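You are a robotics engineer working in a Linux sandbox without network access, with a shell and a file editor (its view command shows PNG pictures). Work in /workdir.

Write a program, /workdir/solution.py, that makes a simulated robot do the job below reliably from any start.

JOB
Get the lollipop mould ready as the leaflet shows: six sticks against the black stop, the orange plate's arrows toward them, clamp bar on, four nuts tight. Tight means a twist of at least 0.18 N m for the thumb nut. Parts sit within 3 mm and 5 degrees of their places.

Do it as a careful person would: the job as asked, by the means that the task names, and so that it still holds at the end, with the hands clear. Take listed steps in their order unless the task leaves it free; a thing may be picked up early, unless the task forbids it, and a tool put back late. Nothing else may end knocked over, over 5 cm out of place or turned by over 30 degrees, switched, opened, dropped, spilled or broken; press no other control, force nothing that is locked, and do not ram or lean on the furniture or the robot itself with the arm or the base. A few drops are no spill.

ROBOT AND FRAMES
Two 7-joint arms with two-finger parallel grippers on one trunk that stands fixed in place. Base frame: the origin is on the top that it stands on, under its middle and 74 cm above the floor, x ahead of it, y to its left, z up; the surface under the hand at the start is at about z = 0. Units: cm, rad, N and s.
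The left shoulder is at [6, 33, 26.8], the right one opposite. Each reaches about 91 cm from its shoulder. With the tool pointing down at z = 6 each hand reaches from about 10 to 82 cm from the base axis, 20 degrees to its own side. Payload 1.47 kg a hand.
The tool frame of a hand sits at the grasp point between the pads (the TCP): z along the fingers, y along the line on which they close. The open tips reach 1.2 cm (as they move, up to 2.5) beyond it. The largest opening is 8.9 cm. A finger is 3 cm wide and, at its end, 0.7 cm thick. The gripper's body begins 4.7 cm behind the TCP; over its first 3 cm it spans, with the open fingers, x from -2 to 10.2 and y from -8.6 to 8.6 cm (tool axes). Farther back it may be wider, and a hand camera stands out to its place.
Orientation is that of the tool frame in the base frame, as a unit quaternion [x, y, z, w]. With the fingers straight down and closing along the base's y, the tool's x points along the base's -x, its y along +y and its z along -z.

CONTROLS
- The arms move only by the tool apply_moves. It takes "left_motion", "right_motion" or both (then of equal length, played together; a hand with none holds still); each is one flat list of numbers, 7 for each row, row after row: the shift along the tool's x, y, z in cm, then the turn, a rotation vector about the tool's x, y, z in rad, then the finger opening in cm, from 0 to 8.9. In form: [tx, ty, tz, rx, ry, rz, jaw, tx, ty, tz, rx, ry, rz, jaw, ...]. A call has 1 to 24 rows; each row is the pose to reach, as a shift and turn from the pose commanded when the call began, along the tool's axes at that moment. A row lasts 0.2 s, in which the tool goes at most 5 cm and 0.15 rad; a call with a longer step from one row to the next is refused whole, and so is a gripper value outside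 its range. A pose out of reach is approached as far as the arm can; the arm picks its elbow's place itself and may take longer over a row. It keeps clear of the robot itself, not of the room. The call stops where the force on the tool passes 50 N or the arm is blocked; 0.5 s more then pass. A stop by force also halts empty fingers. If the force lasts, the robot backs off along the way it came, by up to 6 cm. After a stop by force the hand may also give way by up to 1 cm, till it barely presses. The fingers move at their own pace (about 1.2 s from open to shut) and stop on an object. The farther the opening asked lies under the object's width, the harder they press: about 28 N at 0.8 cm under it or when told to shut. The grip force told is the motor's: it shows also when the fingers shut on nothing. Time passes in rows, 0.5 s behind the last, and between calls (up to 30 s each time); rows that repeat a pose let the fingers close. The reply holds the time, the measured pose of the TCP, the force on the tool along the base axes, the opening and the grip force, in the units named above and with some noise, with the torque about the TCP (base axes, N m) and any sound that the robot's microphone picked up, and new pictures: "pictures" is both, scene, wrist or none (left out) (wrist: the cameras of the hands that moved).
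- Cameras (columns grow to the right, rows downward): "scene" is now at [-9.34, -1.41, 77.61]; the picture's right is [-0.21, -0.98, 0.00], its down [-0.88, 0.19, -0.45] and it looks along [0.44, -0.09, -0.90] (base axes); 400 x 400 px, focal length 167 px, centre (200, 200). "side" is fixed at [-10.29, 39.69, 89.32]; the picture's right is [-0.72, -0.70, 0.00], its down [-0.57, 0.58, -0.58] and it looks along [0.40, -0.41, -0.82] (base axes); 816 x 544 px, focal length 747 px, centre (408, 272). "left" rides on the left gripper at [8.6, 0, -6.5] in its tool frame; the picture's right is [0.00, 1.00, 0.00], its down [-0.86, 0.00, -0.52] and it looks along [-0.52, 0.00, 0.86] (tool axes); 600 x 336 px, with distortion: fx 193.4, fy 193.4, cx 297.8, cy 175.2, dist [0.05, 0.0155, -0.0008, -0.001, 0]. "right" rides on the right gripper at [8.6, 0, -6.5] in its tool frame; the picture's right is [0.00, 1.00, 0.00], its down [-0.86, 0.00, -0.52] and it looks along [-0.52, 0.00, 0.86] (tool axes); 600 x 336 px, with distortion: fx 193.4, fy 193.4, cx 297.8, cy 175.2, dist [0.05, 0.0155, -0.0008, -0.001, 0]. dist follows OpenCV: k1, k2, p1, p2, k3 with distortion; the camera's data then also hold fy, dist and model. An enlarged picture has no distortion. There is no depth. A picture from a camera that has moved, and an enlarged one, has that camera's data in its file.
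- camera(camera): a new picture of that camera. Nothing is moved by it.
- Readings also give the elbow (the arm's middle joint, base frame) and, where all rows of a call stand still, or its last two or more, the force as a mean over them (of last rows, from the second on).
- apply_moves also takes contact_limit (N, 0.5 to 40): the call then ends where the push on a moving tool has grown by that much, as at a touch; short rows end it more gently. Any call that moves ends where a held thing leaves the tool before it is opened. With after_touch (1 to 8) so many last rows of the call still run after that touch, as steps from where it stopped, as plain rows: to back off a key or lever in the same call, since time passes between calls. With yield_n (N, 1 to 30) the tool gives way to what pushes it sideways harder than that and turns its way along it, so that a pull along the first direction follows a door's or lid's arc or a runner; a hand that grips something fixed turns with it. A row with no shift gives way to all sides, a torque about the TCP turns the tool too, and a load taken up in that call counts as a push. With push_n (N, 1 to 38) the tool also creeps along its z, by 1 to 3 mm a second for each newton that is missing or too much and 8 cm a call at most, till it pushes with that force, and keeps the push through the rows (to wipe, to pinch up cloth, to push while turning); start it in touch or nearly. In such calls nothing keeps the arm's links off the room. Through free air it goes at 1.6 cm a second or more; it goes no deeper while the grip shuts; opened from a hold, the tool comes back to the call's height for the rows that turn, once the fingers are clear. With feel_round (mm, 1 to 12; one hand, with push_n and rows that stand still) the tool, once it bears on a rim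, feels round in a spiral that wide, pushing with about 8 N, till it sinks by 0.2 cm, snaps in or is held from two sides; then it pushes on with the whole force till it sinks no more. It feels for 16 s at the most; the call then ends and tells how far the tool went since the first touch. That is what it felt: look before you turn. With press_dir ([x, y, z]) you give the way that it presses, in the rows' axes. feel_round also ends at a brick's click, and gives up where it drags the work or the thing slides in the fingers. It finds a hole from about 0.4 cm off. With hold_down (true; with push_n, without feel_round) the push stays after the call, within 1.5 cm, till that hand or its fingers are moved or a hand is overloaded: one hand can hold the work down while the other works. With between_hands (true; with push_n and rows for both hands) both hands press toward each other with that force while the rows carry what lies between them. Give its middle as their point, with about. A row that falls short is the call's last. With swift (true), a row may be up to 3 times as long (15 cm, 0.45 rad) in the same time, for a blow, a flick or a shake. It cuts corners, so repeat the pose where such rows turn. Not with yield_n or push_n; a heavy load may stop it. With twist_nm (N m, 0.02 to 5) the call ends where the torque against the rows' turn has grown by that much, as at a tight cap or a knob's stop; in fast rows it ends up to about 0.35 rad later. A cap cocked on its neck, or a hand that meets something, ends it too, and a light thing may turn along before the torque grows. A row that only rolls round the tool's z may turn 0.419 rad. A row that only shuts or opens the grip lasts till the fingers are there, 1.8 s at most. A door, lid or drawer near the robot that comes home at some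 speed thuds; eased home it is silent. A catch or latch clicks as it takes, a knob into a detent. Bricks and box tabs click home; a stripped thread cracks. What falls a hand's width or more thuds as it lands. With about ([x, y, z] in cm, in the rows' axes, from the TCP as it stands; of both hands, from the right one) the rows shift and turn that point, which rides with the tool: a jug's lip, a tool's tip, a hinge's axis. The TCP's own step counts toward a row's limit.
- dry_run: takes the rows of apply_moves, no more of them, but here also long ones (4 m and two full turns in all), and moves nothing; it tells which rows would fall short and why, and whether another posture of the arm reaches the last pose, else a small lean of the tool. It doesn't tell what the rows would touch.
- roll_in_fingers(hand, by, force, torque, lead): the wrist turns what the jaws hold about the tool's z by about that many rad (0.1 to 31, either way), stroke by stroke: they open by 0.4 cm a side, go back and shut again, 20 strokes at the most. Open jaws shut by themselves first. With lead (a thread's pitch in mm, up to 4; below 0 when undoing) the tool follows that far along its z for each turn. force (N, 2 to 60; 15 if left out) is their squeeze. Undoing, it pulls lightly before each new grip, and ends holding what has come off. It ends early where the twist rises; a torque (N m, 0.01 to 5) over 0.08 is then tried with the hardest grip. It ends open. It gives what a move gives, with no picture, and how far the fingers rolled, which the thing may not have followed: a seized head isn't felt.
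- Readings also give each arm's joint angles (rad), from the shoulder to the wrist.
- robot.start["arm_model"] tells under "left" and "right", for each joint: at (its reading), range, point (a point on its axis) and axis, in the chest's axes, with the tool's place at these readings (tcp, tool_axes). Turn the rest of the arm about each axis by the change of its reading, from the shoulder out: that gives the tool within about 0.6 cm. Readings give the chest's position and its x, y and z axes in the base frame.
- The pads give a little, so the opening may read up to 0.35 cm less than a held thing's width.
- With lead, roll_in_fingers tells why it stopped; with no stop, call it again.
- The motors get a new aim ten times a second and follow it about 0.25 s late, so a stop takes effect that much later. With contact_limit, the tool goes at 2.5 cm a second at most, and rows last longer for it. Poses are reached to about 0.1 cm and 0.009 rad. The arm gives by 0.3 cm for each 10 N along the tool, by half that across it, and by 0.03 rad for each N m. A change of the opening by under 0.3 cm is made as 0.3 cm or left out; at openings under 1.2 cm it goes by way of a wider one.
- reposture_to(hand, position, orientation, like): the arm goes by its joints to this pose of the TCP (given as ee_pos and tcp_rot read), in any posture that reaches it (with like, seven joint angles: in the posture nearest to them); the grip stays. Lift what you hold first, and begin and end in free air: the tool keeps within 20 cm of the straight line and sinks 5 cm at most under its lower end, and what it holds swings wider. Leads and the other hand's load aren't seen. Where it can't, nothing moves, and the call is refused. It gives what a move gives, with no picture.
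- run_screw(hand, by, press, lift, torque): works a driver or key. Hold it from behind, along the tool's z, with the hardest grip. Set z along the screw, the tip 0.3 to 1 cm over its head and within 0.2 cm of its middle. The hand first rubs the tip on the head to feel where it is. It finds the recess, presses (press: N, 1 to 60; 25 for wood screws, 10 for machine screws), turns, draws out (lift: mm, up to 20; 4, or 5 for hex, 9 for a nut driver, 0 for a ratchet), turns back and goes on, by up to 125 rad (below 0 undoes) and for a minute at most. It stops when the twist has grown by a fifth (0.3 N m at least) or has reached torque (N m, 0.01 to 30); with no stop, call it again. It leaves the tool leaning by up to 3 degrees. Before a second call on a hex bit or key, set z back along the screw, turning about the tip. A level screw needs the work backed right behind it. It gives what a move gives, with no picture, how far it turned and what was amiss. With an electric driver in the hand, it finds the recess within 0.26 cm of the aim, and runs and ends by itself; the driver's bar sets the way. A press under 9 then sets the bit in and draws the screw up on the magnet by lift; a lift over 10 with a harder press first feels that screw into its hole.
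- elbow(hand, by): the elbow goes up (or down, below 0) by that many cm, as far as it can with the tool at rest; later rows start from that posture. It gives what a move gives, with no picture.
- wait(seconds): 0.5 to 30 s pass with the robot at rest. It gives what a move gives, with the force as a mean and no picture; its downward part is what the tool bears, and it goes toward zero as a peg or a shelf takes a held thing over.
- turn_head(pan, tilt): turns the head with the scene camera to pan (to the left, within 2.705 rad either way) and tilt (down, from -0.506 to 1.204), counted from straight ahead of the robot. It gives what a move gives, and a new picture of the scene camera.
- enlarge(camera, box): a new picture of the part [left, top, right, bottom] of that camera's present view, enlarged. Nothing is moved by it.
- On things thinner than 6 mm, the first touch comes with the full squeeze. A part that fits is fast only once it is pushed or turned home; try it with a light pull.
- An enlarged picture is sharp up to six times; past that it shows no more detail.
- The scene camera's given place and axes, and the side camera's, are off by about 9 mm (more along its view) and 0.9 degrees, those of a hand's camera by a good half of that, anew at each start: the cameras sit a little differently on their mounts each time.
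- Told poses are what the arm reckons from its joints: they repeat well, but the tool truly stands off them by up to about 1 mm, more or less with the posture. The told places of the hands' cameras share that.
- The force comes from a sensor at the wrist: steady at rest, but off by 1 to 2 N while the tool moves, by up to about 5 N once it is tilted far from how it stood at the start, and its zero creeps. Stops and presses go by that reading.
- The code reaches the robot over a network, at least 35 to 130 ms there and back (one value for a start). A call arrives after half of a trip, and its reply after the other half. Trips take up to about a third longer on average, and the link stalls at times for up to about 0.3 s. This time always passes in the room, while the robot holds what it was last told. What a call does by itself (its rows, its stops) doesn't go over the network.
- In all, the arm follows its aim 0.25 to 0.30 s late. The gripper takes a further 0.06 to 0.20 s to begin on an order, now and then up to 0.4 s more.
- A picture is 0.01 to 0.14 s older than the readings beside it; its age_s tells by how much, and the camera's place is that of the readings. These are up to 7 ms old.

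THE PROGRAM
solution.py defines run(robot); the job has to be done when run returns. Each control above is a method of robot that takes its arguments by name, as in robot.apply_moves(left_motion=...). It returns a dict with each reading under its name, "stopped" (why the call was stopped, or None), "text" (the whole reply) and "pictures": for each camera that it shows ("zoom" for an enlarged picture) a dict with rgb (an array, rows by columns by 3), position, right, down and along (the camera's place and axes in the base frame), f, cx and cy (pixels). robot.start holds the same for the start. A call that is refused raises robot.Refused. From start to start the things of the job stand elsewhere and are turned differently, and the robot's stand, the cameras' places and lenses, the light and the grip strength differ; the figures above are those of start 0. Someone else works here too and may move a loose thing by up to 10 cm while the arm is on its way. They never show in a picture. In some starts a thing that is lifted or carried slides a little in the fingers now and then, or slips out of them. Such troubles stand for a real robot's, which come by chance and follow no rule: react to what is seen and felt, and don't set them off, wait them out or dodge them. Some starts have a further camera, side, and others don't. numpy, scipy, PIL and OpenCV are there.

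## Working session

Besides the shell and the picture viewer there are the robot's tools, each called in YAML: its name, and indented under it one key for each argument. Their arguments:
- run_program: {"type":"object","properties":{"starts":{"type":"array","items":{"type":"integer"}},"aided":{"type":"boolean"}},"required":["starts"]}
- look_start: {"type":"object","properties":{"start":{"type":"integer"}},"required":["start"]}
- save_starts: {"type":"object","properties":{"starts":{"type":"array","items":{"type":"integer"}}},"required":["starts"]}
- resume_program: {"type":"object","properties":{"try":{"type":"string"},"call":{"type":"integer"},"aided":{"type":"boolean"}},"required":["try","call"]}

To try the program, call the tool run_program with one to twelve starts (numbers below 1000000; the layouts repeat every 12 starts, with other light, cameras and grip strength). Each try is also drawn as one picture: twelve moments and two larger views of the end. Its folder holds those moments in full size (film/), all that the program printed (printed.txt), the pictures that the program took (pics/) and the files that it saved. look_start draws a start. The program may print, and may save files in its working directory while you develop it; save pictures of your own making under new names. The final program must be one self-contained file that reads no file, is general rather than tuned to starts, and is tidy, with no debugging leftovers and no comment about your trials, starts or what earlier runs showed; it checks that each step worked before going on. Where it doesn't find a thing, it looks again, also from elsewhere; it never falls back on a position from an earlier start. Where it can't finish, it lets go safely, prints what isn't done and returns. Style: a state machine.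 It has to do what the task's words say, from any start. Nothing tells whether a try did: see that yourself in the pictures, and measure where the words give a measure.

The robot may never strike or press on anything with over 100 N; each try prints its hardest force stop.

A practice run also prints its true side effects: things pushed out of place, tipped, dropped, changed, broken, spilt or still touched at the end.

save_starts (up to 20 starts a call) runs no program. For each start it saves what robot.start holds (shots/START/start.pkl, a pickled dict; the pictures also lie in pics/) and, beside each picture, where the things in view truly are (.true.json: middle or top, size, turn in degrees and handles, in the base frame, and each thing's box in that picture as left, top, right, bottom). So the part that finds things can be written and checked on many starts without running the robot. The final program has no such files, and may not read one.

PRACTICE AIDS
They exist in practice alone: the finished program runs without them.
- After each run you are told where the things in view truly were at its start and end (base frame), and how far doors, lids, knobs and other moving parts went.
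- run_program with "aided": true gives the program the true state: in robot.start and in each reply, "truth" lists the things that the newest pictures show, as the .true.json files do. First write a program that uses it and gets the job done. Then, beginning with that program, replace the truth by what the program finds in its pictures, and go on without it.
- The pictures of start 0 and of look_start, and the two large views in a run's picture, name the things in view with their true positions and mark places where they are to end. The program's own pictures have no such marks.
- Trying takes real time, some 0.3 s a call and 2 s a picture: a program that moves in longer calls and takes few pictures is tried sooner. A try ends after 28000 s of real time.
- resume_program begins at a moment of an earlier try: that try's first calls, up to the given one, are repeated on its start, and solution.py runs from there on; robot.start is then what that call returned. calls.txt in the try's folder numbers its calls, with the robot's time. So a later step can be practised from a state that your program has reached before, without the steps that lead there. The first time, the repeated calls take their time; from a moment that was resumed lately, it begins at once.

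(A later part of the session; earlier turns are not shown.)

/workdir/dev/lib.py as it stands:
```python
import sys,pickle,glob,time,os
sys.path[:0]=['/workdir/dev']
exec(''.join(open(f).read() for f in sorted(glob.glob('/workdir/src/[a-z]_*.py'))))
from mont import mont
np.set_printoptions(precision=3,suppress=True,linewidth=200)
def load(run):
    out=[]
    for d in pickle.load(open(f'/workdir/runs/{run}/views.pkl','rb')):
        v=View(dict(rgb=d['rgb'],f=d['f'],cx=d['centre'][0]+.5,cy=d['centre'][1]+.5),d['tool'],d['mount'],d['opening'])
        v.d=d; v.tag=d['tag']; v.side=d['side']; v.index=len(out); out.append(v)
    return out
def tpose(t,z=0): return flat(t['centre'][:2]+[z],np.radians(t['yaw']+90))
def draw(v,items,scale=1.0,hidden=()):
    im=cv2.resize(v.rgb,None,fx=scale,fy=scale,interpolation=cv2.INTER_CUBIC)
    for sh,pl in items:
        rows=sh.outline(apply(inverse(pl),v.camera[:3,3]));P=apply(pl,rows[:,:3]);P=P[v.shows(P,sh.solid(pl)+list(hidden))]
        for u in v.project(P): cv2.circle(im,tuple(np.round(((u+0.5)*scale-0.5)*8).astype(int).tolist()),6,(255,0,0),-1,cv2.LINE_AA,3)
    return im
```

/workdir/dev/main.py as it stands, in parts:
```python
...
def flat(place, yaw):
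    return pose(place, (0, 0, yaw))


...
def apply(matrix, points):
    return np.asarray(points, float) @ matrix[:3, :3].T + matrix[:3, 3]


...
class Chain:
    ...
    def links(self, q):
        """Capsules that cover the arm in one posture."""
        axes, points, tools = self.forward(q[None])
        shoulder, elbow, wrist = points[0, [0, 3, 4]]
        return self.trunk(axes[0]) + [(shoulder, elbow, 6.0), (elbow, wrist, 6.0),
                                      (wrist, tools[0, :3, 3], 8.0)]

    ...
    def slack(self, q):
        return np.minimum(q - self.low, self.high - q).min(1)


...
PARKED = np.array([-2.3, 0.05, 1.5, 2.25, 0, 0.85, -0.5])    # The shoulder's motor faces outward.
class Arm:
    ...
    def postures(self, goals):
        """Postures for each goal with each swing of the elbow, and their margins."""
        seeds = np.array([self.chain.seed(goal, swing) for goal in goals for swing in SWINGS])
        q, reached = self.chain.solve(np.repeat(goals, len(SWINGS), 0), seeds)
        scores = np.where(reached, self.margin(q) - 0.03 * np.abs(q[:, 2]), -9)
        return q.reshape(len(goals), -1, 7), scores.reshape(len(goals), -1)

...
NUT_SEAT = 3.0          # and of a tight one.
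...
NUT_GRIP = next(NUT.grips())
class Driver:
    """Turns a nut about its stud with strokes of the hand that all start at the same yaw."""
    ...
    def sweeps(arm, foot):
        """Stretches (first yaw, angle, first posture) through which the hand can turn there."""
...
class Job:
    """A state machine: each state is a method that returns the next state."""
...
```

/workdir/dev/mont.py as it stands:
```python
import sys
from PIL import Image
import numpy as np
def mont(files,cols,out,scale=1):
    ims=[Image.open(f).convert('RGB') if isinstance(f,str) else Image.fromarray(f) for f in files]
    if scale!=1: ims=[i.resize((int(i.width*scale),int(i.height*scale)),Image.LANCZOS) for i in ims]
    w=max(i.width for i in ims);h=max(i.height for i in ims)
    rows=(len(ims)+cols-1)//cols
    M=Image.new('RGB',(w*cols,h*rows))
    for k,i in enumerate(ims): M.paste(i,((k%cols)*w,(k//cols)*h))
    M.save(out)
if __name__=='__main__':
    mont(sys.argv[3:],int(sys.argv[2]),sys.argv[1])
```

View /workdir/runs/031_start94/film.png

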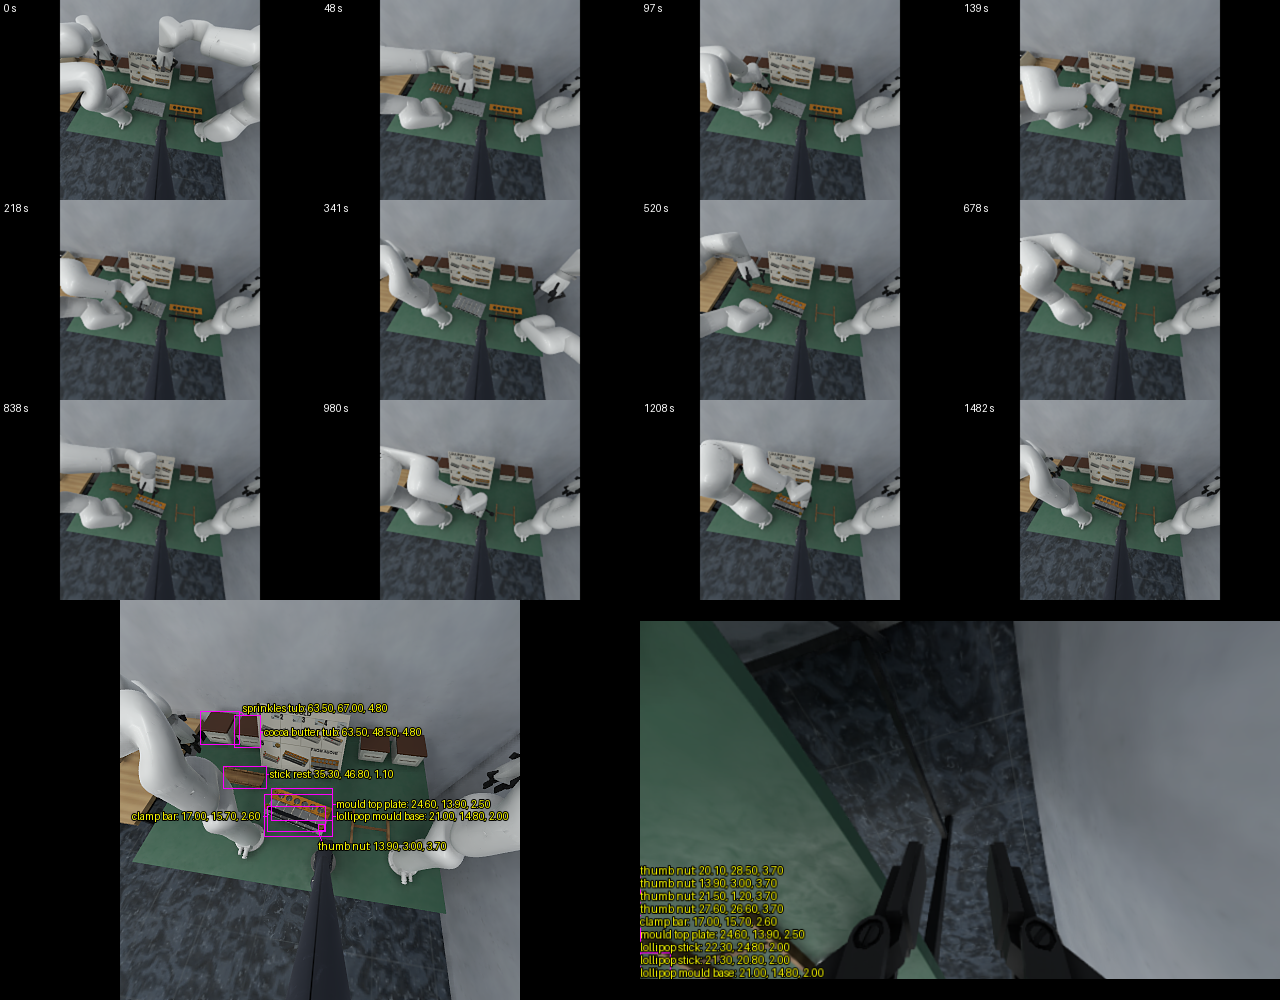

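run_program:
  starts: [108,109,110,111,112,113,114,115,116,117,118,119]

```text
start 108: the program ran to its end; ended at 1102 s after 700 calls; force stops 0; side effects: none; picture: runs/032_start108/film.png
truly, at the start (base frame, cm): lollipop mould base middle [18.7, -8.5, 2.0], turned -91.0 degrees; lollipop stick middle [32.4, 24.1, 1.9], turned -80.0 degrees; lollipop stick middle [33.0, 20.5, 1.9], turned -80.0 degrees; lollipop stick middle [33.7, 17.0, 1.9], turned -80.0 degrees; lollipop stick middle [34.3, 13.5, 1.9], turned -80.0 degrees; lollipop stick middle [34.9, 9.9, 1.9], turned -80.0 degrees; lollipop stick middle [35.6, 6.4, 1.9], turned -80.0 degrees; mould top plate middle [31.6, -43.6, 1.9], turned -114.0 degrees; clamp bar middle [24.3, -40.3, 1.8], turned -114.0 degrees; thumb nut middle [30.4, 30.5, 0.8], turned -100.0 degrees; thumb nut middle [16.9, 14.9, 0.8], turned -102.0 degrees; thumb nut middle [19.2, 9.8, 0.8], turned -81.0 degrees; thumb nut middle [35.3, -2.0, 0.8], turned -116.0 degrees; mould leaflet middle [52.0, -7.2, 13.3], turned -90.0 degrees; stick rest middle [34.0, 15.2, 1.1], turned -80.0 degrees; cocoa butter tub middle [63.5, 23.5, 4.8], turned -90.0 degrees
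truly, at the end (base frame, cm): lollipop mould base middle [19.5, -8.4, 2.0], turned -87.0 degrees; lollipop stick middle [18.7, -14.4, 2.0], turned -87.0 degrees; lollipop stick middle [18.9, -18.5, 2.0], turned -87.0 degrees; lollipop stick middle [18.5, -10.5, 2.0], turned -87.0 degrees; lollipop stick middle [18.3, -6.5, 2.0], turned -87.0 degrees; lollipop stick middle [17.9, 1.5, 2.0], turned -87.0 degrees; lollipop stick middle [18.1, -2.4, 2.0], turned -87.0 degrees; mould top plate middle [23.2, -8.2, 2.5], turned -87.0 degrees; clamp bar middle [15.4, -8.7, 2.6], turned -87.0 degrees; thumb nut middle [23.8, -21.3, 3.7], turned 150.0 degrees; thumb nut middle [14.7, 4.5, 3.7], turned -172.0 degrees; thumb nut middle [16.0, -21.7, 3.7], turned -136.0 degrees; thumb nut middle [22.5, 4.9, 3.7], turned -154.0 degrees; milk powder tub middle [63.5, -62.0, 4.8], turned -90.0 degrees; plate rest middle [27.9, -42.0, 0.7], turned -114.0 degrees; blue plug middle [25.7, 88.5, 0.6], turned -90.0 degrees
orange plate: the right hand was stopped on its way
The mould is ready.

start 109: the program ran to its end; ended at 962 s after 635 calls; force stops 0; side effects: none; picture: runs/032_start109/film.png
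truly, at the start (base frame, cm): lollipop mould base middle [18.7, -3.6, 2.0], turned -100.0 degrees; lollipop stick middle [34.6, 24.9, 1.9], turned -89.0 degrees; lollipop stick middle [34.7, 21.3, 1.9], turned -89.0 degrees; lollipop stick middle [34.7, 17.7, 1.9], turned -89.0 degrees; lollipop stick middle [34.8, 14.1, 1.9], turned -89.0 degrees; lollipop stick middle [34.8, 10.5, 1.9], turned -89.0 degrees; lollipop stick middle [34.9, 6.9, 1.9], turned -89.0 degrees; mould top plate middle [29.8, -41.0, 1.9], turned -108.0 degrees; clamp bar middle [22.2, -38.5, 1.8], turned -108.0 degrees; thumb nut middle [14.8, 25.9, 0.8], turned -57.0 degrees; thumb nut middle [29.8, 30.9, 0.8], turned -88.0 degrees; thumb nut middle [25.6, 24.6, 0.8], turned -109.0 degrees; thumb nut middle [23.6, 16.7, 0.8], turned -103.0 degrees; mould leaflet middle [60.7, -4.7, 13.3], turned -85.0 degrees; sprinkles tub middle [63.5, 47.0, 4.8], turned -90.0 degrees; cocoa butter tub middle [63.5, 28.5, 4.8], turned -90.0 degrees
truly, at the end (base frame, cm): lollipop mould base middle [18.8, -3.5, 2.0], turned -100.0 degrees; lollipop stick middle [18.8, 2.6, 2.0], turned -101.0 degrees; lollipop stick middle [19.6, 6.5, 2.0], turned -100.0 degrees; lollipop stick middle [18.1, -1.3, 2.0], turned -100.0 degrees; lollipop stick middle [17.4, -5.3, 2.0], turned -100.0 degrees; lollipop stick middle [16.7, -9.2, 2.0], turned -100.0 degrees; lollipop stick middle [16.0, -13.2, 2.0], turned -100.0 degrees; mould top plate middle [22.5, -4.2, 2.5], turned -100.0 degrees; clamp bar middle [14.7, -2.8, 2.6], turned 80.0 degrees; thumb nut middle [17.1, 10.1, 3.7], turned -157.0 degrees; thumb nut middle [12.4, -15.7, 3.7], turned -169.0 degrees; thumb nut middle [20.1, -17.1, 3.7], turned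 171.0 degrees; thumb nut middle [24.7, 8.7, 3.7], turned -167.0 degrees; milk powder tub middle [63.5, -57.0, 4.8], turned -90.0 degrees; plate rest middle [26.0, -39.7, 0.7], turned -108.0 degrees; sprinkles tub middle [63.5, 47.0, 4.8], turned -90.0 degrees
The mould is ready.

start 110: the program ran to its end; ended at 1051 s after 718 calls; force stops 0; side effects: none; picture: runs/032_start110/film.png
truly, at the start (base frame, cm): lollipop mould base middle [20.2, -4.6, 2.0], turned -99.0 degrees; lollipop stick middle [33.5, 34.6, 1.9], turned -66.0 degrees; lollipop stick middle [34.9, 31.3, 1.9], turned -66.0 degrees; lollipop stick middle [36.4, 28.0, 1.9], turned -66.0 degrees; lollipop stick middle [37.8, 24.7, 1.9], turned -66.0 degrees; lollipop stick middle [39.3, 21.4, 1.9], turned -66.0 degrees; lollipop stick middle [40.7, 18.1, 1.9], turned -66.0 degrees; mould top plate middle [26.8, -40.6, 1.9], turned -96.0 degrees; clamp bar middle [18.9, -39.8, 1.8], turned -96.0 degrees; thumb nut middle [22.5, 35.5, 0.8], turned -94.0 degrees; thumb nut middle [24.9, 26.0, 0.8], turned -106.0 degrees; thumb nut middle [15.7, 15.8, 0.8], turned -50.0 degrees; thumb nut middle [26.0, 17.5, 0.8], turned -89.0 degrees; mould leaflet middle [60.3, -3.2, 13.3], turned -95.0 degrees; sprinkles tub middle [63.5, 47.0, 4.8], turned -90.0 degrees; stick rest middle [37.1, 26.3, 1.1], turned -66.0 degrees
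truly, at the end (base frame, cm): lollipop mould base middle [20.1, -4.6, 2.0], turned -98.0 degrees; lollipop stick middle [19.9, 1.5, 2.0], turned -98.0 degrees; lollipop stick middle [20.5, 5.4, 2.0], turned -98.0 degrees; lollipop stick middle [17.6, -14.4, 2.0], turned -98.0 degrees; lollipop stick middle [18.2, -10.3, 2.0], turned -98.0 degrees; lollipop stick middle [18.8, -6.4, 2.0], turned -98.0 degrees; lollipop stick middle [19.3, -2.5, 2.0], turned -98.0 degrees; mould top plate middle [23.8, -5.1, 2.5], turned -98.0 degrees; clamp bar middle [16.1, -4.0, 2.6], turned 82.0 degrees; thumb nut middle [18.0, 9.0, 3.7], turned -178.0 degrees; thumb nut middle [14.2, -17.0, 3.7], turned 162.0 degrees; thumb nut middle [21.9, -18.1, 3.7], turned 143.0 degrees; thumb nut middle [25.7, 7.8, 3.7], turned -168.0 degrees; milk powder tub middle [63.5, -57.0, 4.8], turned -90.0 degrees; plate rest middle [22.8, -40.2, 0.7], turned -96.0 degrees; sprinkles tub middle [63.5, 47.0, 4.8], turned -90.0 degrees
nut 3: it slipped out of the fingers
The mould is ready.

start 111: the program ran to its end; ended at 1113 s after 737 calls; force stops 0; side effects: none; picture: runs/032_start111/film.png
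truly, at the start (base frame, cm): lollipop mould base middle [14.6, -11.2, 2.0], turned -92.0 degrees; lollipop stick middle [33.9, 24.5, 1.9], turned -98.0 degrees; lollipop stick middle [33.4, 21.0, 1.9], turned -98.0 degrees; lollipop stick middle [32.8, 17.4, 1.9], turned -98.0 degrees; lollipop stick middle [32.3, 13.8, 1.9], turned -98.0 degrees; lollipop stick middle [31.8, 10.3, 1.9], turned -98.0 degrees; lollipop stick middle [31.3, 6.7, 1.9], turned -98.0 degrees; mould top plate middle [31.3, -45.2, 1.9], turned -82.0 degrees; clamp bar middle [23.3, -46.3, 1.8], turned -82.0 degrees; thumb nut middle [22.8, 28.1, 0.8], turned -113.0 degrees; thumb nut middle [6.0, 11.8, 0.8], turned -51.0 degrees; thumb nut middle [14.7, 9.2, 0.8], turned -101.0 degrees; thumb nut middle [21.6, 9.3, 0.8], turned -98.0 degrees; mould leaflet middle [50.2, -9.6, 13.3], turned -90.0 degrees; stick rest middle [32.6, 15.6, 1.1], turned -98.0 degrees; sprinkles tub middle [58.5, 42.0, 4.8], turned -90.0 degrees
truly, at the end (base frame, cm): lollipop mould base middle [17.6, -8.9, 2.0], turned -79.0 degrees; lollipop stick middle [14.7, 0.6, 2.0], turned -79.0 degrees; lollipop stick middle [18.5, -19.0, 2.0], turned -79.0 degrees; lollipop stick middle [17.7, -15.1, 2.0], turned -79.0 degrees; lollipop stick middle [17.0, -11.2, 2.0], turned -79.0 degrees; lollipop stick middle [16.2, -7.2, 2.0], turned -79.0 degrees; lollipop stick middle [15.4, -3.2, 2.0], turned -79.0 degrees; mould top plate middle [21.3, -8.2, 2.5], turned -79.0 degrees; clamp bar middle [13.6, -9.7, 2.6], turned 101.0 degrees; thumb nut middle [11.1, 3.1, 3.7], turned 107.0 degrees; thumb nut middle [23.8, -21.1, 3.7], turned -70.0 degrees; thumb nut middle [16.1, -22.6, 3.7], turned -103.0 degrees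; thumb nut middle [18.7, 4.6, 3.7], turned -127.0 degrees; milk powder tub middle [58.5, -62.0, 4.8], turned -90.0 degrees; plate rest middle [27.3, -45.7, 0.7], turned -82.0 degrees; icing sugar tub middle [58.5, -43.5, 4.8], turned -90.0 degrees
The mould is ready.

start 112: the program ran to its end; ended at 984 s after 680 calls; force stops 0; side effects: none; picture: runs/032_start112/film.png
truly, at the start (base frame, cm): lollipop mould base middle [19.2, -13.4, 2.0], turned -92.0 degrees; lollipop stick middle [33.6, 25.3, 1.9], turned -79.0 degrees; lollipop stick middle [34.3, 21.8, 1.9], turned -79.0 degrees; lollipop stick middle [35.0, 18.2, 1.9], turned -79.0 degrees; lollipop stick middle [35.7, 14.7, 1.9], turned -79.0 degrees; lollipop stick middle [36.3, 11.2, 1.9], turned -79.0 degrees; lollipop stick middle [37.0, 7.6, 1.9], turned -79.0 degrees; mould top plate middle [30.7, -51.8, 1.9], turned -102.0 degrees; clamp bar middle [22.9, -50.2, 1.8], turned -102.0 degrees; thumb nut middle [17.9, 25.0, 0.8], turned -103.0 degrees; thumb nut middle [14.8, 12.9, 0.8], turned -93.0 degrees; thumb nut middle [20.2, 14.3, 0.8], turned -62.0 degrees; thumb nut middle [36.0, -6.7, 0.8], turned -59.0 degrees; mould leaflet middle [55.5, -14.9, 13.3], turned -88.0 degrees; stick rest middle [35.3, 16.4, 1.1], turned -79.0 degrees; cocoa butter tub middle [63.5, 18.5, 4.8], turned -90.0 degrees
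truly, at the end (base frame, cm): lollipop mould base middle [20.8, -12.7, 2.0], turned -82.0 degrees; lollipop stick middle [21.2, -22.8, 2.0], turned -82.0 degrees; lollipop stick middle [20.6, -18.9, 2.0], turned -82.0 degrees; lollipop stick middle [18.3, -2.9, 2.0], turned -82.0 degrees; lollipop stick middle [18.9, -6.9, 2.0], turned -82.0 degrees; lollipop stick middle [19.5, -10.9, 2.0], turned -82.0 degrees; lollipop stick middle [20.0, -14.9, 2.0], turned -82.0 degrees; mould top plate middle [24.6, -12.2, 2.5], turned -82.0 degrees; clamp bar middle [16.8, -13.3, 2.6], turned 98.0 degrees; thumb nut middle [14.9, -0.3, 3.7], turned -170.0 degrees; thumb nut middle [26.3, -25.2, 3.7], turned -93.0 degrees; thumb nut middle [18.6, -26.3, 3.7], turned -65.0 degrees; thumb nut middle [22.7, 0.8, 3.7], turned -88.0 degrees; plate rest middle [26.8, -51.0, 0.7], turned -102.0 degrees; blue plug middle [25.7, 83.5, 0.6], turned -90.0 degrees; milk powder tub middle [63.5, -67.0, 4.8], turned -90.0 degrees
The mould is ready.

start 113: the program ran to its end; ended at 1022 s after 687 calls; force stops 0; side effects: none; picture: runs/032_start113/film.png
truly, at the start (base frame, cm): lollipop mould base middle [15.8, -3.9, 2.0], turned -85.0 degrees; lollipop stick middle [32.7, 27.2, 1.9], turned -95.0 degrees; lollipop stick middle [32.3, 23.6, 1.9], turned -95.0 degrees; lollipop stick middle [32.0, 20.0, 1.9], turned -95.0 degrees; lollipop stick middle [31.7, 16.4, 1.9], turned -95.0 degrees; lollipop stick middle [31.4, 12.9, 1.9], turned -95.0 degrees; lollipop stick middle [31.1, 9.3, 1.9], turned -95.0 degrees; mould top plate middle [30.1, -38.1, 1.9], turned -79.0 degrees; clamp bar middle [22.2, -39.6, 1.8], turned -79.0 degrees; thumb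 nut middle [29.3, 33.9, 0.8], turned -98.0 degrees; thumb nut middle [6.6, 14.8, 0.8], turned -87.0 degrees; thumb nut middle [12.5, 15.6, 0.8], turned -117.0 degrees; thumb nut middle [21.8, 18.6, 0.8], turned -94.0 degrees; mould leaflet middle [51.9, -6.2, 13.3], turned -87.0 degrees; sprinkles tub middle [58.5, 47.0, 4.8], turned -90.0 degrees; cocoa butter tub middle [58.5, 28.5, 4.8], turned -90.0 degrees
truly, at the end (base frame, cm): lollipop mould base middle [15.8, -3.9, 2.0], turned -84.0 degrees; lollipop stick middle [13.7, 5.9, 2.0], turned 96.0 degrees; lollipop stick middle [14.9, -6.0, 2.0], turned -84.0 degrees; lollipop stick middle [15.7, -14.0, 2.0], turned -84.0 degrees; lollipop stick middle [15.3, -10.0, 2.0], turned -85.0 degrees; lollipop stick middle [14.5, -2.0, 2.0], turned -84.0 degrees; lollipop stick middle [14.1, 2.0, 2.0], turned -84.0 degrees; mould top plate middle [19.6, -3.5, 2.5], turned -84.0 degrees; clamp bar middle [11.7, -4.3, 2.6], turned 96.0 degrees; thumb nut middle [18.2, 9.5, 3.7], turned -143.0 degrees; thumb nut middle [13.0, -17.4, 3.7], turned -72.0 degrees; thumb nut middle [20.8, -16.6, 3.7], turned -148.0 degrees; thumb nut middle [10.4, 8.7, 3.7], turned -156.0 degrees; milk powder tub middle [58.5, -57.0, 4.8], turned -90.0 degrees; sprinkles tub middle [58.5, 47.0, 4.8], turned -90.0 degrees; plate rest middle [26.2, -38.9, 0.7], turned -79.0 degrees
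The mould is ready.

start 114: the program ran to its end; ended at 1005 s after 662 calls; force stops 0; side effects: none; picture: runs/032_start114/film.png
truly, at the start (base frame, cm): lollipop mould base middle [26.2, -8.7, 2.0], turned -85.0 degrees; lollipop stick middle [33.5, 28.1, 1.9], turned -90.0 degrees; lollipop stick middle [33.5, 24.5, 1.9], turned -90.0 degrees; lollipop stick middle [33.5, 20.9, 1.9], turned -90.0 degrees; lollipop stick middle [33.5, 17.3, 1.9], turned -90.0 degrees; lollipop stick middle [33.5, 13.7, 1.9], turned -90.0 degrees; lollipop stick middle [33.5, 10.1, 1.9], turned -90.0 degrees; mould top plate middle [27.4, -41.4, 1.9], turned -85.0 degrees; clamp bar middle [19.5, -42.1, 1.8], turned -85.0 degrees; thumb nut middle [13.0, 24.0, 0.8], turned -103.0 degrees; thumb nut middle [14.6, 17.3, 0.8], turned -93.0 degrees; thumb nut middle [14.6, 11.6, 0.8], turned -82.0 degrees; thumb nut middle [25.2, 12.9, 0.8], turned -116.0 degrees; mould leaflet middle [55.1, -9.4, 13.3], turned -74.0 degrees; blue plug middle [25.6, 88.5, 0.6], turned -90.0 degrees; blue lead middle [14.7, 95.0, 0.3]
truly, at the end (base frame, cm): lollipop mould base middle [26.2, -8.7, 2.0], turned -85.0 degrees; lollipop stick middle [24.2, 1.2, 2.0], turned -85.0 degrees; lollipop stick middle [26.1, -18.8, 2.0], turned -84.0 degrees; lollipop stick middle [25.7, -14.7, 2.0], turned -84.0 degrees; lollipop stick middle [25.3, -10.8, 2.0], turned -85.0 degrees; lollipop stick middle [24.9, -6.8, 2.0], turned -85.0 degrees; lollipop stick middle [24.6, -2.8, 2.0], turned -84.0 degrees; mould top plate middle [29.9, -8.3, 2.5], turned -84.0 degrees; clamp bar middle [22.1, -9.1, 2.6], turned -84.0 degrees; thumb nut middle [20.9, 4.0, 3.7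], turned -110.0 degrees; thumb nut middle [31.1, -21.4, 3.7], turned -161.0 degrees; thumb nut middle [28.6, 4.7, 3.7], turned -65.0 degrees; thumb nut middle [23.4, -22.1, 3.7], turned -145.0 degrees; milk powder tub middle [63.5, -62.0, 4.8], turned -90.0 degrees; blue plug middle [25.6, 88.5, 0.6], turned -90.0 degrees; plate rest middle [23.4, -41.7, 0.7], turned -85.0 degrees
nut 1: the fingers did not get hold of it
The mould is ready.

start 115: the program ran to its end; ended at 961 s after 644 calls; force stops 0; side effects: none; picture: runs/032_start115/film.png
truly, at the start (base frame, cm): lollipop mould base middle [25.3, -9.9, 2.0], turned -83.0 degrees; lollipop stick middle [37.6, 29.6, 1.9], turned -82.0 degrees; lollipop stick middle [38.1, 26.1, 1.9], turned -82.0 degrees; lollipop stick middle [38.6, 22.5, 1.9], turned -82.0 degrees; lollipop stick middle [39.1, 18.9, 1.9], turned -82.0 degrees; lollipop stick middle [39.6, 15.4, 1.9], turned -82.0 degrees; lollipop stick middle [40.2, 11.8, 1.9], turned -82.0 degrees; mould top plate middle [28.8, -45.8, 1.9], turned -66.0 degrees; clamp bar middle [21.5, -49.0, 1.8], turned -66.0 degrees; thumb nut middle [21.2, 32.1, 0.8], turned -63.0 degrees; thumb nut middle [23.3, 23.8, 0.8], turned -66.0 degrees; thumb nut middle [20.3, 14.7, 0.8], turned -99.0 degrees; thumb nut middle [22.0, 9.7, 0.8], turned -69.0 degrees; mould leaflet middle [61.8, -10.2, 13.3], turned -93.0 degrees; stick rest middle [38.9, 20.6, 1.1], turned -82.0 degrees; cocoa butter tub middle [68.5, 23.5, 4.8], turned -90.0 degrees
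truly, at the end (base frame, cm): lollipop mould base middle [25.3, -9.9, 2.0], turned -83.0 degrees; lollipop stick middle [22.9, -0.1, 2.0], turned -83.0 degrees; lollipop stick middle [23.4, -4.0, 2.0], turned -83.0 degrees; lollipop stick middle [23.9, -8.1, 2.0], turned -82.0 degrees; lollipop stick middle [24.4, -12.0, 2.0], turned -83.0 degrees; lollipop stick middle [24.9, -15.9, 2.0], turned -83.0 degrees; lollipop stick middle [25.5, -19.9, 2.0], turned -82.0 degrees; mould top plate middle [28.9, -9.3, 2.5], turned -83.0 degrees; clamp bar middle [21.3, -10.4, 2.6], turned 97.0 degrees; thumb nut middle [19.5, 2.6, 3.7], turned -174.0 degrees; thumb nut middle [30.6, -22.4, 3.7], turned -102.0 degrees; thumb nut middle [22.9, -23.4, 3.7], turned -119.0 degrees; thumb nut middle [27.2, 3.6, 3.7], turned -93.0 degrees; plate rest middle [25.1, -47.4, 0.7], turned -66.0 degrees; blue plug middle [30.7, 88.5, 0.6], turned -90.0 degrees; milk powder tub middle [68.5, -62.0, 4.8], turned -90.0 degrees
The mould is ready.

start 116: the program ran to its end; ended at 996 s after 681 calls; force stops 0; side effects: none; picture: runs/032_start116/film.png
truly, at the start (base frame, cm): lollipop mould base middle [25.6, -6.0, 2.0], turned -100.0 degrees; lollipop stick middle [32.8, 32.1, 1.9], turned -85.0 degrees; lollipop stick middle [33.1, 28.5, 1.9], turned -85.0 degrees; lollipop stick middle [33.4, 24.9, 1.9], turned -85.0 degrees; lollipop stick middle [33.8, 21.3, 1.9], turned -85.0 degrees; lollipop stick middle [34.1, 17.7, 1.9], turned -85.0 degrees; lollipop stick middle [34.4, 14.1, 1.9], turned -85.0 degrees; mould top plate middle [34.1, -41.4, 1.9], turned -103.0 degrees; clamp bar middle [26.3, -39.5, 1.8], turned -103.0 degrees; thumb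 nut middle [12.7, 24.6, 0.8], turned -109.0 degrees; thumb nut middle [21.2, 29.1, 0.8], turned -104.0 degrees; thumb nut middle [12.7, 13.5, 0.8], turned -100.0 degrees; thumb nut middle [24.7, 15.7, 0.8], turned -99.0 degrees; mould leaflet middle [52.1, -2.5, 13.3], turned -92.0 degrees; sprinkles tub middle [63.5, 47.0, 4.8], turned -90.0 degrees; stick rest middle [33.6, 23.0, 1.1], turned -85.0 degrees
truly, at the end (base frame, cm): lollipop mould base middle [25.6, -6.0, 2.0], turned -100.0 degrees; lollipop stick middle [26.2, 4.1, 2.0], turned -100.0 degrees; lollipop stick middle [25.5, 0.1, 2.0], turned -100.0 degrees; lollipop stick middle [22.8, -15.7, 2.0], turned -100.0 degrees; lollipop stick middle [23.5, -11.7, 2.0], turned -100.0 degrees; lollipop stick middle [24.1, -7.8, 2.0], turned -100.0 degrees; lollipop stick middle [24.8, -3.9, 2.0], turned -100.0 degrees; mould top plate middle [29.3, -6.6, 2.5], turned -100.0 degrees; clamp bar middle [21.6, -5.3, 2.6], turned -100.0 degrees; thumb nut middle [23.8, 7.6, 3.7], turned -88.0 degrees; thumb nut middle [27.0, -19.6, 3.7], turned -154.0 degrees; thumb nut middle [19.3, -18.2, 3.7], turned -137.0 degrees; thumb nut middle [31.4, 6.3, 3.7], turned -151.0 degrees; milk powder tub middle [63.5, -57.0, 4.8], turned -90.0 degrees; plate rest middle [30.2, -40.5, 0.7], turned -103.0 degrees; sprinkles tub middle [63.5, 47.0, 4.8], turned -90.0 degrees
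clamp bar: the right hand was stopped on its way
The mould is ready.

start 117: the program ran to its end; ended at 1047 s after 731 calls; force stops 0; side effects: none; picture: runs/032_start117/film.png
truly, at the start (base frame, cm): lollipop mould base middle [23.3, -8.5, 2.0], turned -82.0 degrees; lollipop stick middle [38.3, 22.6, 1.9], turned -62.0 degrees; lollipop stick middle [40.0, 19.5, 1.9], turned -62.0 degrees; lollipop stick middle [41.7, 16.3, 1.9], turned -62.0 degrees; lollipop stick middle [43.4, 13.1, 1.9], turned -62.0 degrees; lollipop stick middle [45.0, 9.9, 1.9], turned -62.0 degrees; lollipop stick middle [46.7, 6.7, 1.9], turned -62.0 degrees; mould top plate middle [28.1, -45.3, 1.9], turned -66.0 degrees; clamp bar middle [20.8, -48.5, 1.8], turned -66.0 degrees; thumb nut middle [20.9, 28.6, 0.8], turned -85.0 degrees; thumb nut middle [24.5, 18.0, 0.8], turned -94.0 degrees; thumb nut middle [17.5, 16.0, 0.8], turned -62.0 degrees; thumb nut middle [24.8, 10.4, 0.8], turned -84.0 degrees; stick rest middle [42.5, 14.6, 1.1], turned -62.0 degrees; mould leaflet middle [65.5, -8.4, 13.3], turned -96.0 degrees; cocoa butter tub middle [68.5, 23.5, 4.8], turned -90.0 degrees
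truly, at the end (base frame, cm): lollipop mould base middle [23.4, -8.5, 2.0], turned -83.0 degrees; lollipop stick middle [23.6, -18.6, 2.0], turned -82.0 degrees; lollipop stick middle [23.1, -14.6, 2.0], turned -83.0 degrees; lollipop stick middle [22.5, -10.6, 2.0], turned -83.0 degrees; lollipop stick middle [22.0, -6.7, 2.0], turned -83.0 degrees; lollipop stick middle [21.5, -2.7, 2.0], turned -83.0 degrees; lollipop stick middle [21.0, 1.3, 2.0], turned -83.0 degrees; mould top plate middle [27.1, -7.9, 2.5], turned -83.0 degrees; clamp bar middle [19.3, -8.9, 2.6], turned 97.0 degrees; thumb nut middle [17.6, 4.0, 3.7], turned -147.0 degrees; thumb nut middle [21.0, -22.0, 3.7], turned -124.0 degrees; thumb nut middle [28.7, -21.0, 3.7], turned -119.0 degrees; thumb nut middle [25.3, 5.0, 3.7], turned -112.0 degrees; plate rest middle [24.4, -46.9, 0.7], turned -66.0 degrees; blue plug middle [30.6, 88.5, 0.6], turned -90.0 degrees; milk powder tub middle [68.5, -62.0, 4.8], turned -90.0 degrees
stick 5: it slipped out of the fingers
orange plate: the right hand was stopped on its way
The mould is ready.

start 118: the program ran to its end; ended at 1045 s after 703 calls; force stops 0; side effects: none; picture: runs/032_start118/film.png
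truly, at the start (base frame, cm): lollipop mould base middle [20.1, 14.8, 2.0], turned -96.0 degrees; lollipop stick middle [35.8, 55.6, 1.9], turned -94.0 degrees; lollipop stick middle [35.5, 52.1, 1.9], turned -94.0 degrees; lollipop stick middle [35.3, 48.5, 1.9], turned -94.0 degrees; lollipop stick middle [35.0, 44.9, 1.9], turned -94.0 degrees; lollipop stick middle [34.7, 41.3, 1.9], turned -94.0 degrees; lollipop stick middle [34.5, 37.7, 1.9], turned -94.0 degrees; mould top plate middle [22.1, -18.9, 1.9], turned -91.0 degrees; clamp bar middle [14.1, -18.9, 1.8], turned -91.0 degrees; thumb nut middle [19.0, 48.4, 0.8], turned -72.0 degrees; thumb nut middle [16.7, 35.5, 0.8], turned -68.0 degrees; thumb nut middle [18.9, 42.1, 0.8], turned -109.0 degrees; thumb nut middle [31.7, 25.3, 0.8], turned -88.0 degrees; stick rest middle [35.1, 46.6, 1.1], turned -94.0 degrees; mould leaflet middle [52.8, 18.1, 13.3], turned -92.0 degrees; cocoa butter tub middle [63.5, 48.5, 4.8], turned -90.0 degrees
truly, at the end (base frame, cm): lollipop mould base middle [21.0, 14.0, 2.0], turned -105.0 degrees; lollipop stick middle [22.6, 23.9, 2.0], turned 75.0 degrees; lollipop stick middle [20.5, 16.2, 2.0], turned 75.0 degrees; lollipop stick middle [19.5, 12.3, 2.0], turned -105.0 degrees; lollipop stick middle [18.5, 8.4, 2.0], turned 75.0 degrees; lollipop stick middle [17.4, 4.6, 2.0], turned -105.0 degrees; lollipop stick middle [21.5, 20.0, 2.0], turned 75.0 degrees; mould top plate middle [24.7, 13.1, 2.5], turned -105.0 degrees; clamp bar middle [17.1, 15.0, 2.6], turned 75.0 degrees; thumb nut middle [27.9, 25.7, 3.7], turned -131.0 degrees; thumb nut middle [20.4, 27.7, 4.4], turned -35.0 degrees; thumb nut middle [13.7, 2.4, 3.7], turned 149.0 degrees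; thumb nut middle [21.3, 0.4, 3.7], turned -160.0 degrees; stick rest middle [35.1, 46.7, 1.1], turned -94.0 degrees; sprinkles tub middle [63.5, 67.0, 4.8], turned -90.0 degrees; cocoa butter tub middle [63.5, 48.5, 4.8], turned -90.0 degrees
nut 3: the left hand cannot get down to it
nut 4: it is not where it was seen
nut 4: no hand has room to turn it
nut 4: no hand has room to turn it
nut 4: no hand has room to turn it
nut 4: no hand has room to turn it
nut 4: no hand has room to turn it
nut 4: no hand has room to turn it
nut 4: no hand has room to turn it
nut 4: no hand has room to turn it
nut 4: no hand has room to turn it
Not done: nut 4

start 119: the program ran to its end; ended at 1028 s after 693 calls; force stops 0; side effects: none; picture: runs/032_start119/film.png
truly, at the start (base frame, cm): lollipop mould base middle [25.6, -10.1, 2.0], turned -81.0 degrees; lollipop stick middle [42.0, 15.6, 1.9], turned -78.0 degrees; lollipop stick middle [42.7, 12.1, 1.9], turned -78.0 degrees; lollipop stick middle [43.5, 8.6, 1.9], turned -78.0 degrees; lollipop stick middle [44.2, 5.0, 1.9], turned -78.0 degrees; lollipop stick middle [44.9, 1.5, 1.9], turned -78.0 degrees; lollipop stick middle [45.7, -2.0, 1.9], turned -78.0 degrees; mould top plate middle [43.0, -44.8, 1.9], turned -111.0 degrees; clamp bar middle [35.6, -41.9, 1.8], turned -111.0 degrees; thumb nut middle [16.9, 29.6, 0.8], turned -85.0 degrees; thumb nut middle [35.9, 22.2, 0.8], turned -52.0 degrees; thumb nut middle [24.7, 13.5, 0.8], turned -102.0 degrees; thumb nut middle [33.1, 10.7, 0.8], turned -89.0 degrees; mould leaflet middle [63.9, -6.9, 13.3], turned -89.0 degrees; stick rest middle [43.8, 6.7, 1.1], turned -78.0 degrees; cocoa butter tub middle [68.5, 23.5, 4.8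], turned -90.0 degrees
truly, at the end (base frame, cm): lollipop mould base middle [25.6, -10.1, 2.0], turned -80.0 degrees; lollipop stick middle [24.2, -8.3, 2.0], turned -80.0 degrees; lollipop stick middle [24.9, -12.3, 2.0], turned -80.0 degrees; lollipop stick middle [25.7, -16.2, 2.0], turned -80.0 degrees; lollipop stick middle [26.4, -20.1, 2.0], turned -80.0 degrees; lollipop stick middle [23.6, -4.4, 2.0], turned -80.0 degrees; lollipop stick middle [23.0, -0.4, 2.0], turned -81.0 degrees; mould top plate middle [29.3, -9.4, 2.5], turned -80.0 degrees; clamp bar middle [21.6, -10.7, 2.6], turned -80.0 degrees; thumb nut middle [19.4, 2.1, 3.7], turned -105.0 degrees; thumb nut middle [31.5, -22.4, 3.7], turned -153.0 degrees; thumb nut middle [23.8, -23.7, 3.7], turned -123.0 degrees; thumb nut middle [27.1, 3.4, 3.7], turned -134.0 degrees; plate rest middle [39.3, -43.3, 0.7], turned -111.0 degrees; blue plug middle [30.7, 88.5, 0.6], turned -90.0 degrees; milk powder tub middle [68.5, -62.0, 4.8], turned -90.0 degrees
The mould is ready.
```

save_starts:
  starts: [118]

```text
shots/118: start.pkl, pics/000_scene.true.json, pics/000_right.true.json, pics/000_left.true.json, pics/000_side.true.json
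```

```bash
cd /workdir; head -3 runs/032_start108/calls.txt | cut -c1-250; for s in 108 116 117 110; do echo == $s; grep -n -i 'left the tool\|blocked\|thud' runs/032_start$s/calls.txt | cut -c1-250; done; tail -12 runs/032_start118/calls.txt | cut -c1-250; grep 'sweep' runs/031_start94/trace.txt runs/025_start94/trace.txt runs/02[45]_start{58,70,82}/trace.txt 2>/dev/null | grep '#'
```

```text
1 4.5 s reposture_to
2 6.5 s reposture_to
3 9.8 s reposture_to
== 108
== 116
== 117
== 110
692 1030.1 s apply_moves
693 1030.9 s apply_moves
694 1031.1 s dry_run
695 1032.7 s apply_moves
696 1033.7 s wait
697 1033.8 s enlarge
698 1033.9 s enlarge
699 1035.3 s apply_moves
700 1037.8 s apply_moves
701 1039.4 s apply_moves
702 1040.4 s apply_moves
703 1044.7 s reposture_to
runs/031_start94/trace.txt:   # sweep left [-1.92  4.89]
runs/031_start94/trace.txt:   # sweep left [-2.97  4.89]
runs/031_start94/trace.txt:   # sweep left [-2.97  4.89]
runs/031_start94/trace.txt:   # sweep right [-2.62  1.92]
runs/025_start94/trace.txt:   # sweep left [-1.92  4.89]
runs/025_start94/trace.txt:   # sweep left [-2.97  4.89]
runs/025_start94/trace.txt:   # sweep left [-2.97  4.89]
runs/024_start70/trace.txt:   # sweep left [-2.09  4.89]
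runs/024_start70/trace.txt:   # sweep left [-2.97  4.36]
runs/024_start70/trace.txt:   # sweep left [-2.97  4.89]
runs/024_start70/trace.txt:   # sweep right [-2.62  3.84]
runs/024_start82/trace.txt:   # sweep left [-2.09  4.89]
runs/024_start82/trace.txt:   # sweep left [-2.97  4.36]
runs/024_start82/trace.txt:   # sweep left [-2.97  4.89]
runs/024_start82/trace.txt:   # sweep right [-2.62  3.84]
```

```bash
cd /workdir/dev; cat > z2.py <<'EOF'
from lib import *
for n in (118,):
    st=pickle.load(open(f'/workdir/shots/{n}/start.pkl','rb'))
    class R: start=st
    J=Job(R); print(st['chest position'],J.left.chain.shoulder,J.right.chain.shoulder)
    M=flat((21.0,14.0,0),np.radians(-15))
    for a in (J.left,J.right): a.mould=M; a.resting=a.chain.links(PARKED)
    foot=apply(M,(-3.9,13.1,3.6)); print(foot)
    for a in (J.left,J.right):
        print(a.side,[(round(x[0],2),round(x[1],2)) for x in Driver.sweeps(a,foot)])
        yaws=-np.arange(0,2*np.pi,np.pi/18)
        goals=[flat((*foot[:2],NUT_SEAT),y)@NUT_GRIP for y in yaws]
        q,sc=a.postures(goals)
        for sw in range(5):
            print(sw,np.round(sc[:,sw],1).tolist())
        for sw in range(5):
            print(' slack',sw,np.round(a.chain.slack(q[:,sw]),2)[::3], 'q',q[6,sw].round(2))
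        print(a.chain.low,a.chain.high)
    # left arm where it really rests
    J.left.resting=J.left.chain.links(a.q)
EOF
python3 z2.py; ls /workdir/runs/032_start118/pics | tail -4
```

```text
[0.01, 0.0, 26.81] [ 6.01 33.   26.81] [  6.01 -33.    26.81]
[20.623 27.663  3.6  ]
left []
0 [-1.3, -1.3, -1.3, -1.3, -1.3, -1.3, -1.3, -1.3, -1.3, -1.3, -1.2, -1.2, -1.3, -1.3, -1.3, -1.3, -1.3, -1.3, -1.3, -1.3, -1.3, -1.3, -1.3, -1.3, -1.3, -1.3, -1.3, -1.3, -1.3, -1.3, -1.3, -1.3, -1.3, -1.3, -1.3, -1.3]
1 [-1.6, -1.6, -1.6, -1.6, -1.6, -1.6, -1.6, -1.5, -1.3, -1.3, -1.2, -1.2, -1.6, -1.6, -1.6, -1.6, -1.6, -1.6, -1.6, -1.6, -1.6, -1.6, -1.6, -1.6, -1.6, -1.6, -1.6, -1.6, -1.6, -1.6, -1.6, -1.6, -1.6, -1.6, -1.6, -1.6]
2 [-0.8, -0.8, -0.8, -0.8, -0.8, -0.8, -0.8, -0.8, -0.8, -0.8, -1.1, -1.2, -1.3, -1.3, -1.1, -0.9, -0.8, -0.8, -0.8, -0.8, -0.8, -0.8, -0.8, -0.8, -0.8, -0.8, -0.8, -0.8, -0.8, -0.8, -0.8, -0.8, -0.8, -0.8, -0.8, -0.8]
3 [-1.7, -1.7, -1.7, -1.7, -1.7, -1.7, -1.7, -1.5, -1.3, -1.3, -1.3, -1.2, -1.7, -1.7, -1.7, -1.7, -1.7, -1.7, -1.7, -1.7, -1.7, -1.7, -1.7, -1.7, -1.7, -1.7, -1.7, -1.7, -1.7, -1.7, -1.7, -1.7, -1.7, -1.7, -1.7, -1.7]
4 [-0.6, -0.6, -0.6, -0.6, -0.6, -0.6, -0.6, -0.6, -0.6, -0.6, -1.1, -1.2, -1.3, -1.3, -1.1, -0.9, -0.6, -0.6, -0.6, -0.6, -0.6, -0.6, -0.6, -0.6, -0.6, -0.6, -0.6, -0.6, -0.6, -0.6, -0.6, -0.6, -0.6, -0.6, -0.6, -0.6]
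 slack 0 [-0.17 -0.17 -0.17 -0.17 -0.16 -0.17 -0.17 -0.17 -0.17 -0.17 -0.17 -0.17] q [ 0.35 -1.15  0.    3.33  0.    0.97 -2.27]
 slack 1 [-0.13 -0.13 -0.13 -0.17 -0.13 -0.13 -0.13 -0.13 -0.13 -0.13 -0.13 -0.13] q [ 0.05 -1.24  0.75  3.29  0.79  1.13 -2.68]
 slack 2 [-0.13 -0.13 -0.13 -0.13 -0.16 -0.14 -0.13 -0.13 -0.13 -0.13 -0.13 -0.13] q [ 0.65 -1.24 -0.75  3.29 -0.79  1.13 -1.86]
 slack 3 [-0.12 -0.12 -0.12 -0.17 -0.12 -0.12 -0.12 -0.12 -0.12 -0.12 -0.12 -0.12] q [-0.01 -1.28  0.85  3.28  0.88  1.19 -2.73]
 slack 4 [-0.12 -0.12 -0.12 -0.12 -0.17 -0.13 -0.12 -0.12 -0.12 -0.12 -0.12 -0.12] q [ 0.71 -1.28 -0.85  3.28 -0.88  1.19 -1.8 ]
[-3.054 -2.025 -3.054 -0.052 -3.054 -1.658 -3.054] [3.054 2.059 3.054 3.159 3.054 3.107 3.054]
right [(np.float64(-0.35), np.float64(0.87)), (np.float64(-2.62), np.float64(3.84)), (np.float64(-0.35), np.float64(0.87)), (np.float64(-2.62), np.float64(3.84)), (np.float64(-0.35), np.float64(0.52)), (np.float64(-0.7), np.float64(0.52)), (np.float64(-2.62), np.float64(3.84))]
0 [0.9, 0.8, 0.9, 1.0, 1.0, 1.0, 1.0, 0.7, 0.0, -0.6, -1.1, -1.2, -1.1, -0.6, 0.0, 0.7, 1.0, 1.0, 1.0, 1.0, 1.0, 1.0, 1.0, 1.0, 1.0, 1.0, 1.0, 0.9, 0.9, 0.8, 0.7, 0.7, 0.7, 0.7, 0.8, 0.8]
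1 [0.6, 0.4, 1.0, 1.0, 1.0, 1.0, 1.0, 0.7, -0.0, -0.6, -1.1, -1.2, -1.1, -0.6, -0.0, 0.7, 1.0, 1.0, 1.0, 1.0, 1.0, 1.0, 1.0, 1.0, 1.0, 1.0, 1.0, 0.9, 0.8, 0.8, 0.7, 0.7, 0.7, 0.7, 0.7, 0.8]
2 [0.1, 0.1, 0.5, 0.6, 0.8, 1.0, 0.2, 0.1, -0.0, -0.6, -1.1, -1.2, -1.1, -0.6, -0.0, 0.1, 0.1, 0.1, 0.1, 0.1, 0.1, 0.1, 0.1, 0.1, 0.1, 0.1, 0.1, 0.1, 0.1, 0.1, 0.1, 0.1, 0.1, 0.1, 0.1, 0.1]
3 [0.8, 0.9, -0.4, 0.2, 0.7, 0.9, 0.9, 0.7, -0.1, -0.7, -1.1, -1.3, -1.1, -0.7, -0.1, 0.7, 0.9, 0.9, 0.9, 0.9, 0.9, 0.9, 0.9, 0.9, 0.9, 0.9, 0.9, 0.9, 0.8, 0.7, 0.7, 0.6, 0.6, 0.7, 0.7, 0.7]
4 [-2.6, -2.7, -2.5, -2.5, -2.5, -2.5, -2.5, -2.5, -2.5, -2.5, -2.5, -2.5, -2.5, -2.5, -2.5, -2.5, -2.5, -2.5, -2.5, -2.5, -2.5, -2.5, -2.5, -2.5, -2.5, -2.5, -2.5, -2.5, -2.5, -2.5, -2.5, -2.5, -2.5, -2.5, -2.5, -2.5]
 slack 0 [0.26 0.27 0.72 1.25 1.35 1.35 1.35 1.35 1.35 1.35 1.2  0.67] q [ 1.33  0.71 -0.    1.53 -0.    0.9  -2.33]
 slack 1 [0.15 0.6  1.13 1.14 1.14 1.14 1.14 1.14 1.14 1.14 0.79 0.29] q [ 0.74  0.92  0.83  1.49 -0.73  1.07 -1.93]
 slack 2 [0.55 0.16 0.33 0.85 1.12 1.12 1.12 1.12 1.12 1.12 1.12 1.07] q [ 1.92  0.91 -0.82  1.49  0.72  1.06 -2.73]
 slack 3 [0.48 0.07 0.39 0.59 0.59 0.59 0.59 0.59 0.59 0.59 0.59 0.59] q [-1.3  -0.84  2.46  1.5   0.59  1.01 -2.66]
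 slack 4 [-0.63 -0.6  -0.6  -0.6  -0.6  -0.6  -0.6  -0.6  -0.6  -0.6  -0.6  -0.6 ] q [ 3.66 -1.45 -1.6   1.43 -1.45  1.56 -1.72]
[-3.054 -2.025 -3.054 -0.052 -3.054 -1.658 -3.054] [3.054 2.059 3.054 3.159 3.054 3.107 3.054]
754_zoom.json
754_zoom.png
755_zoom.json
755_zoom.png
```

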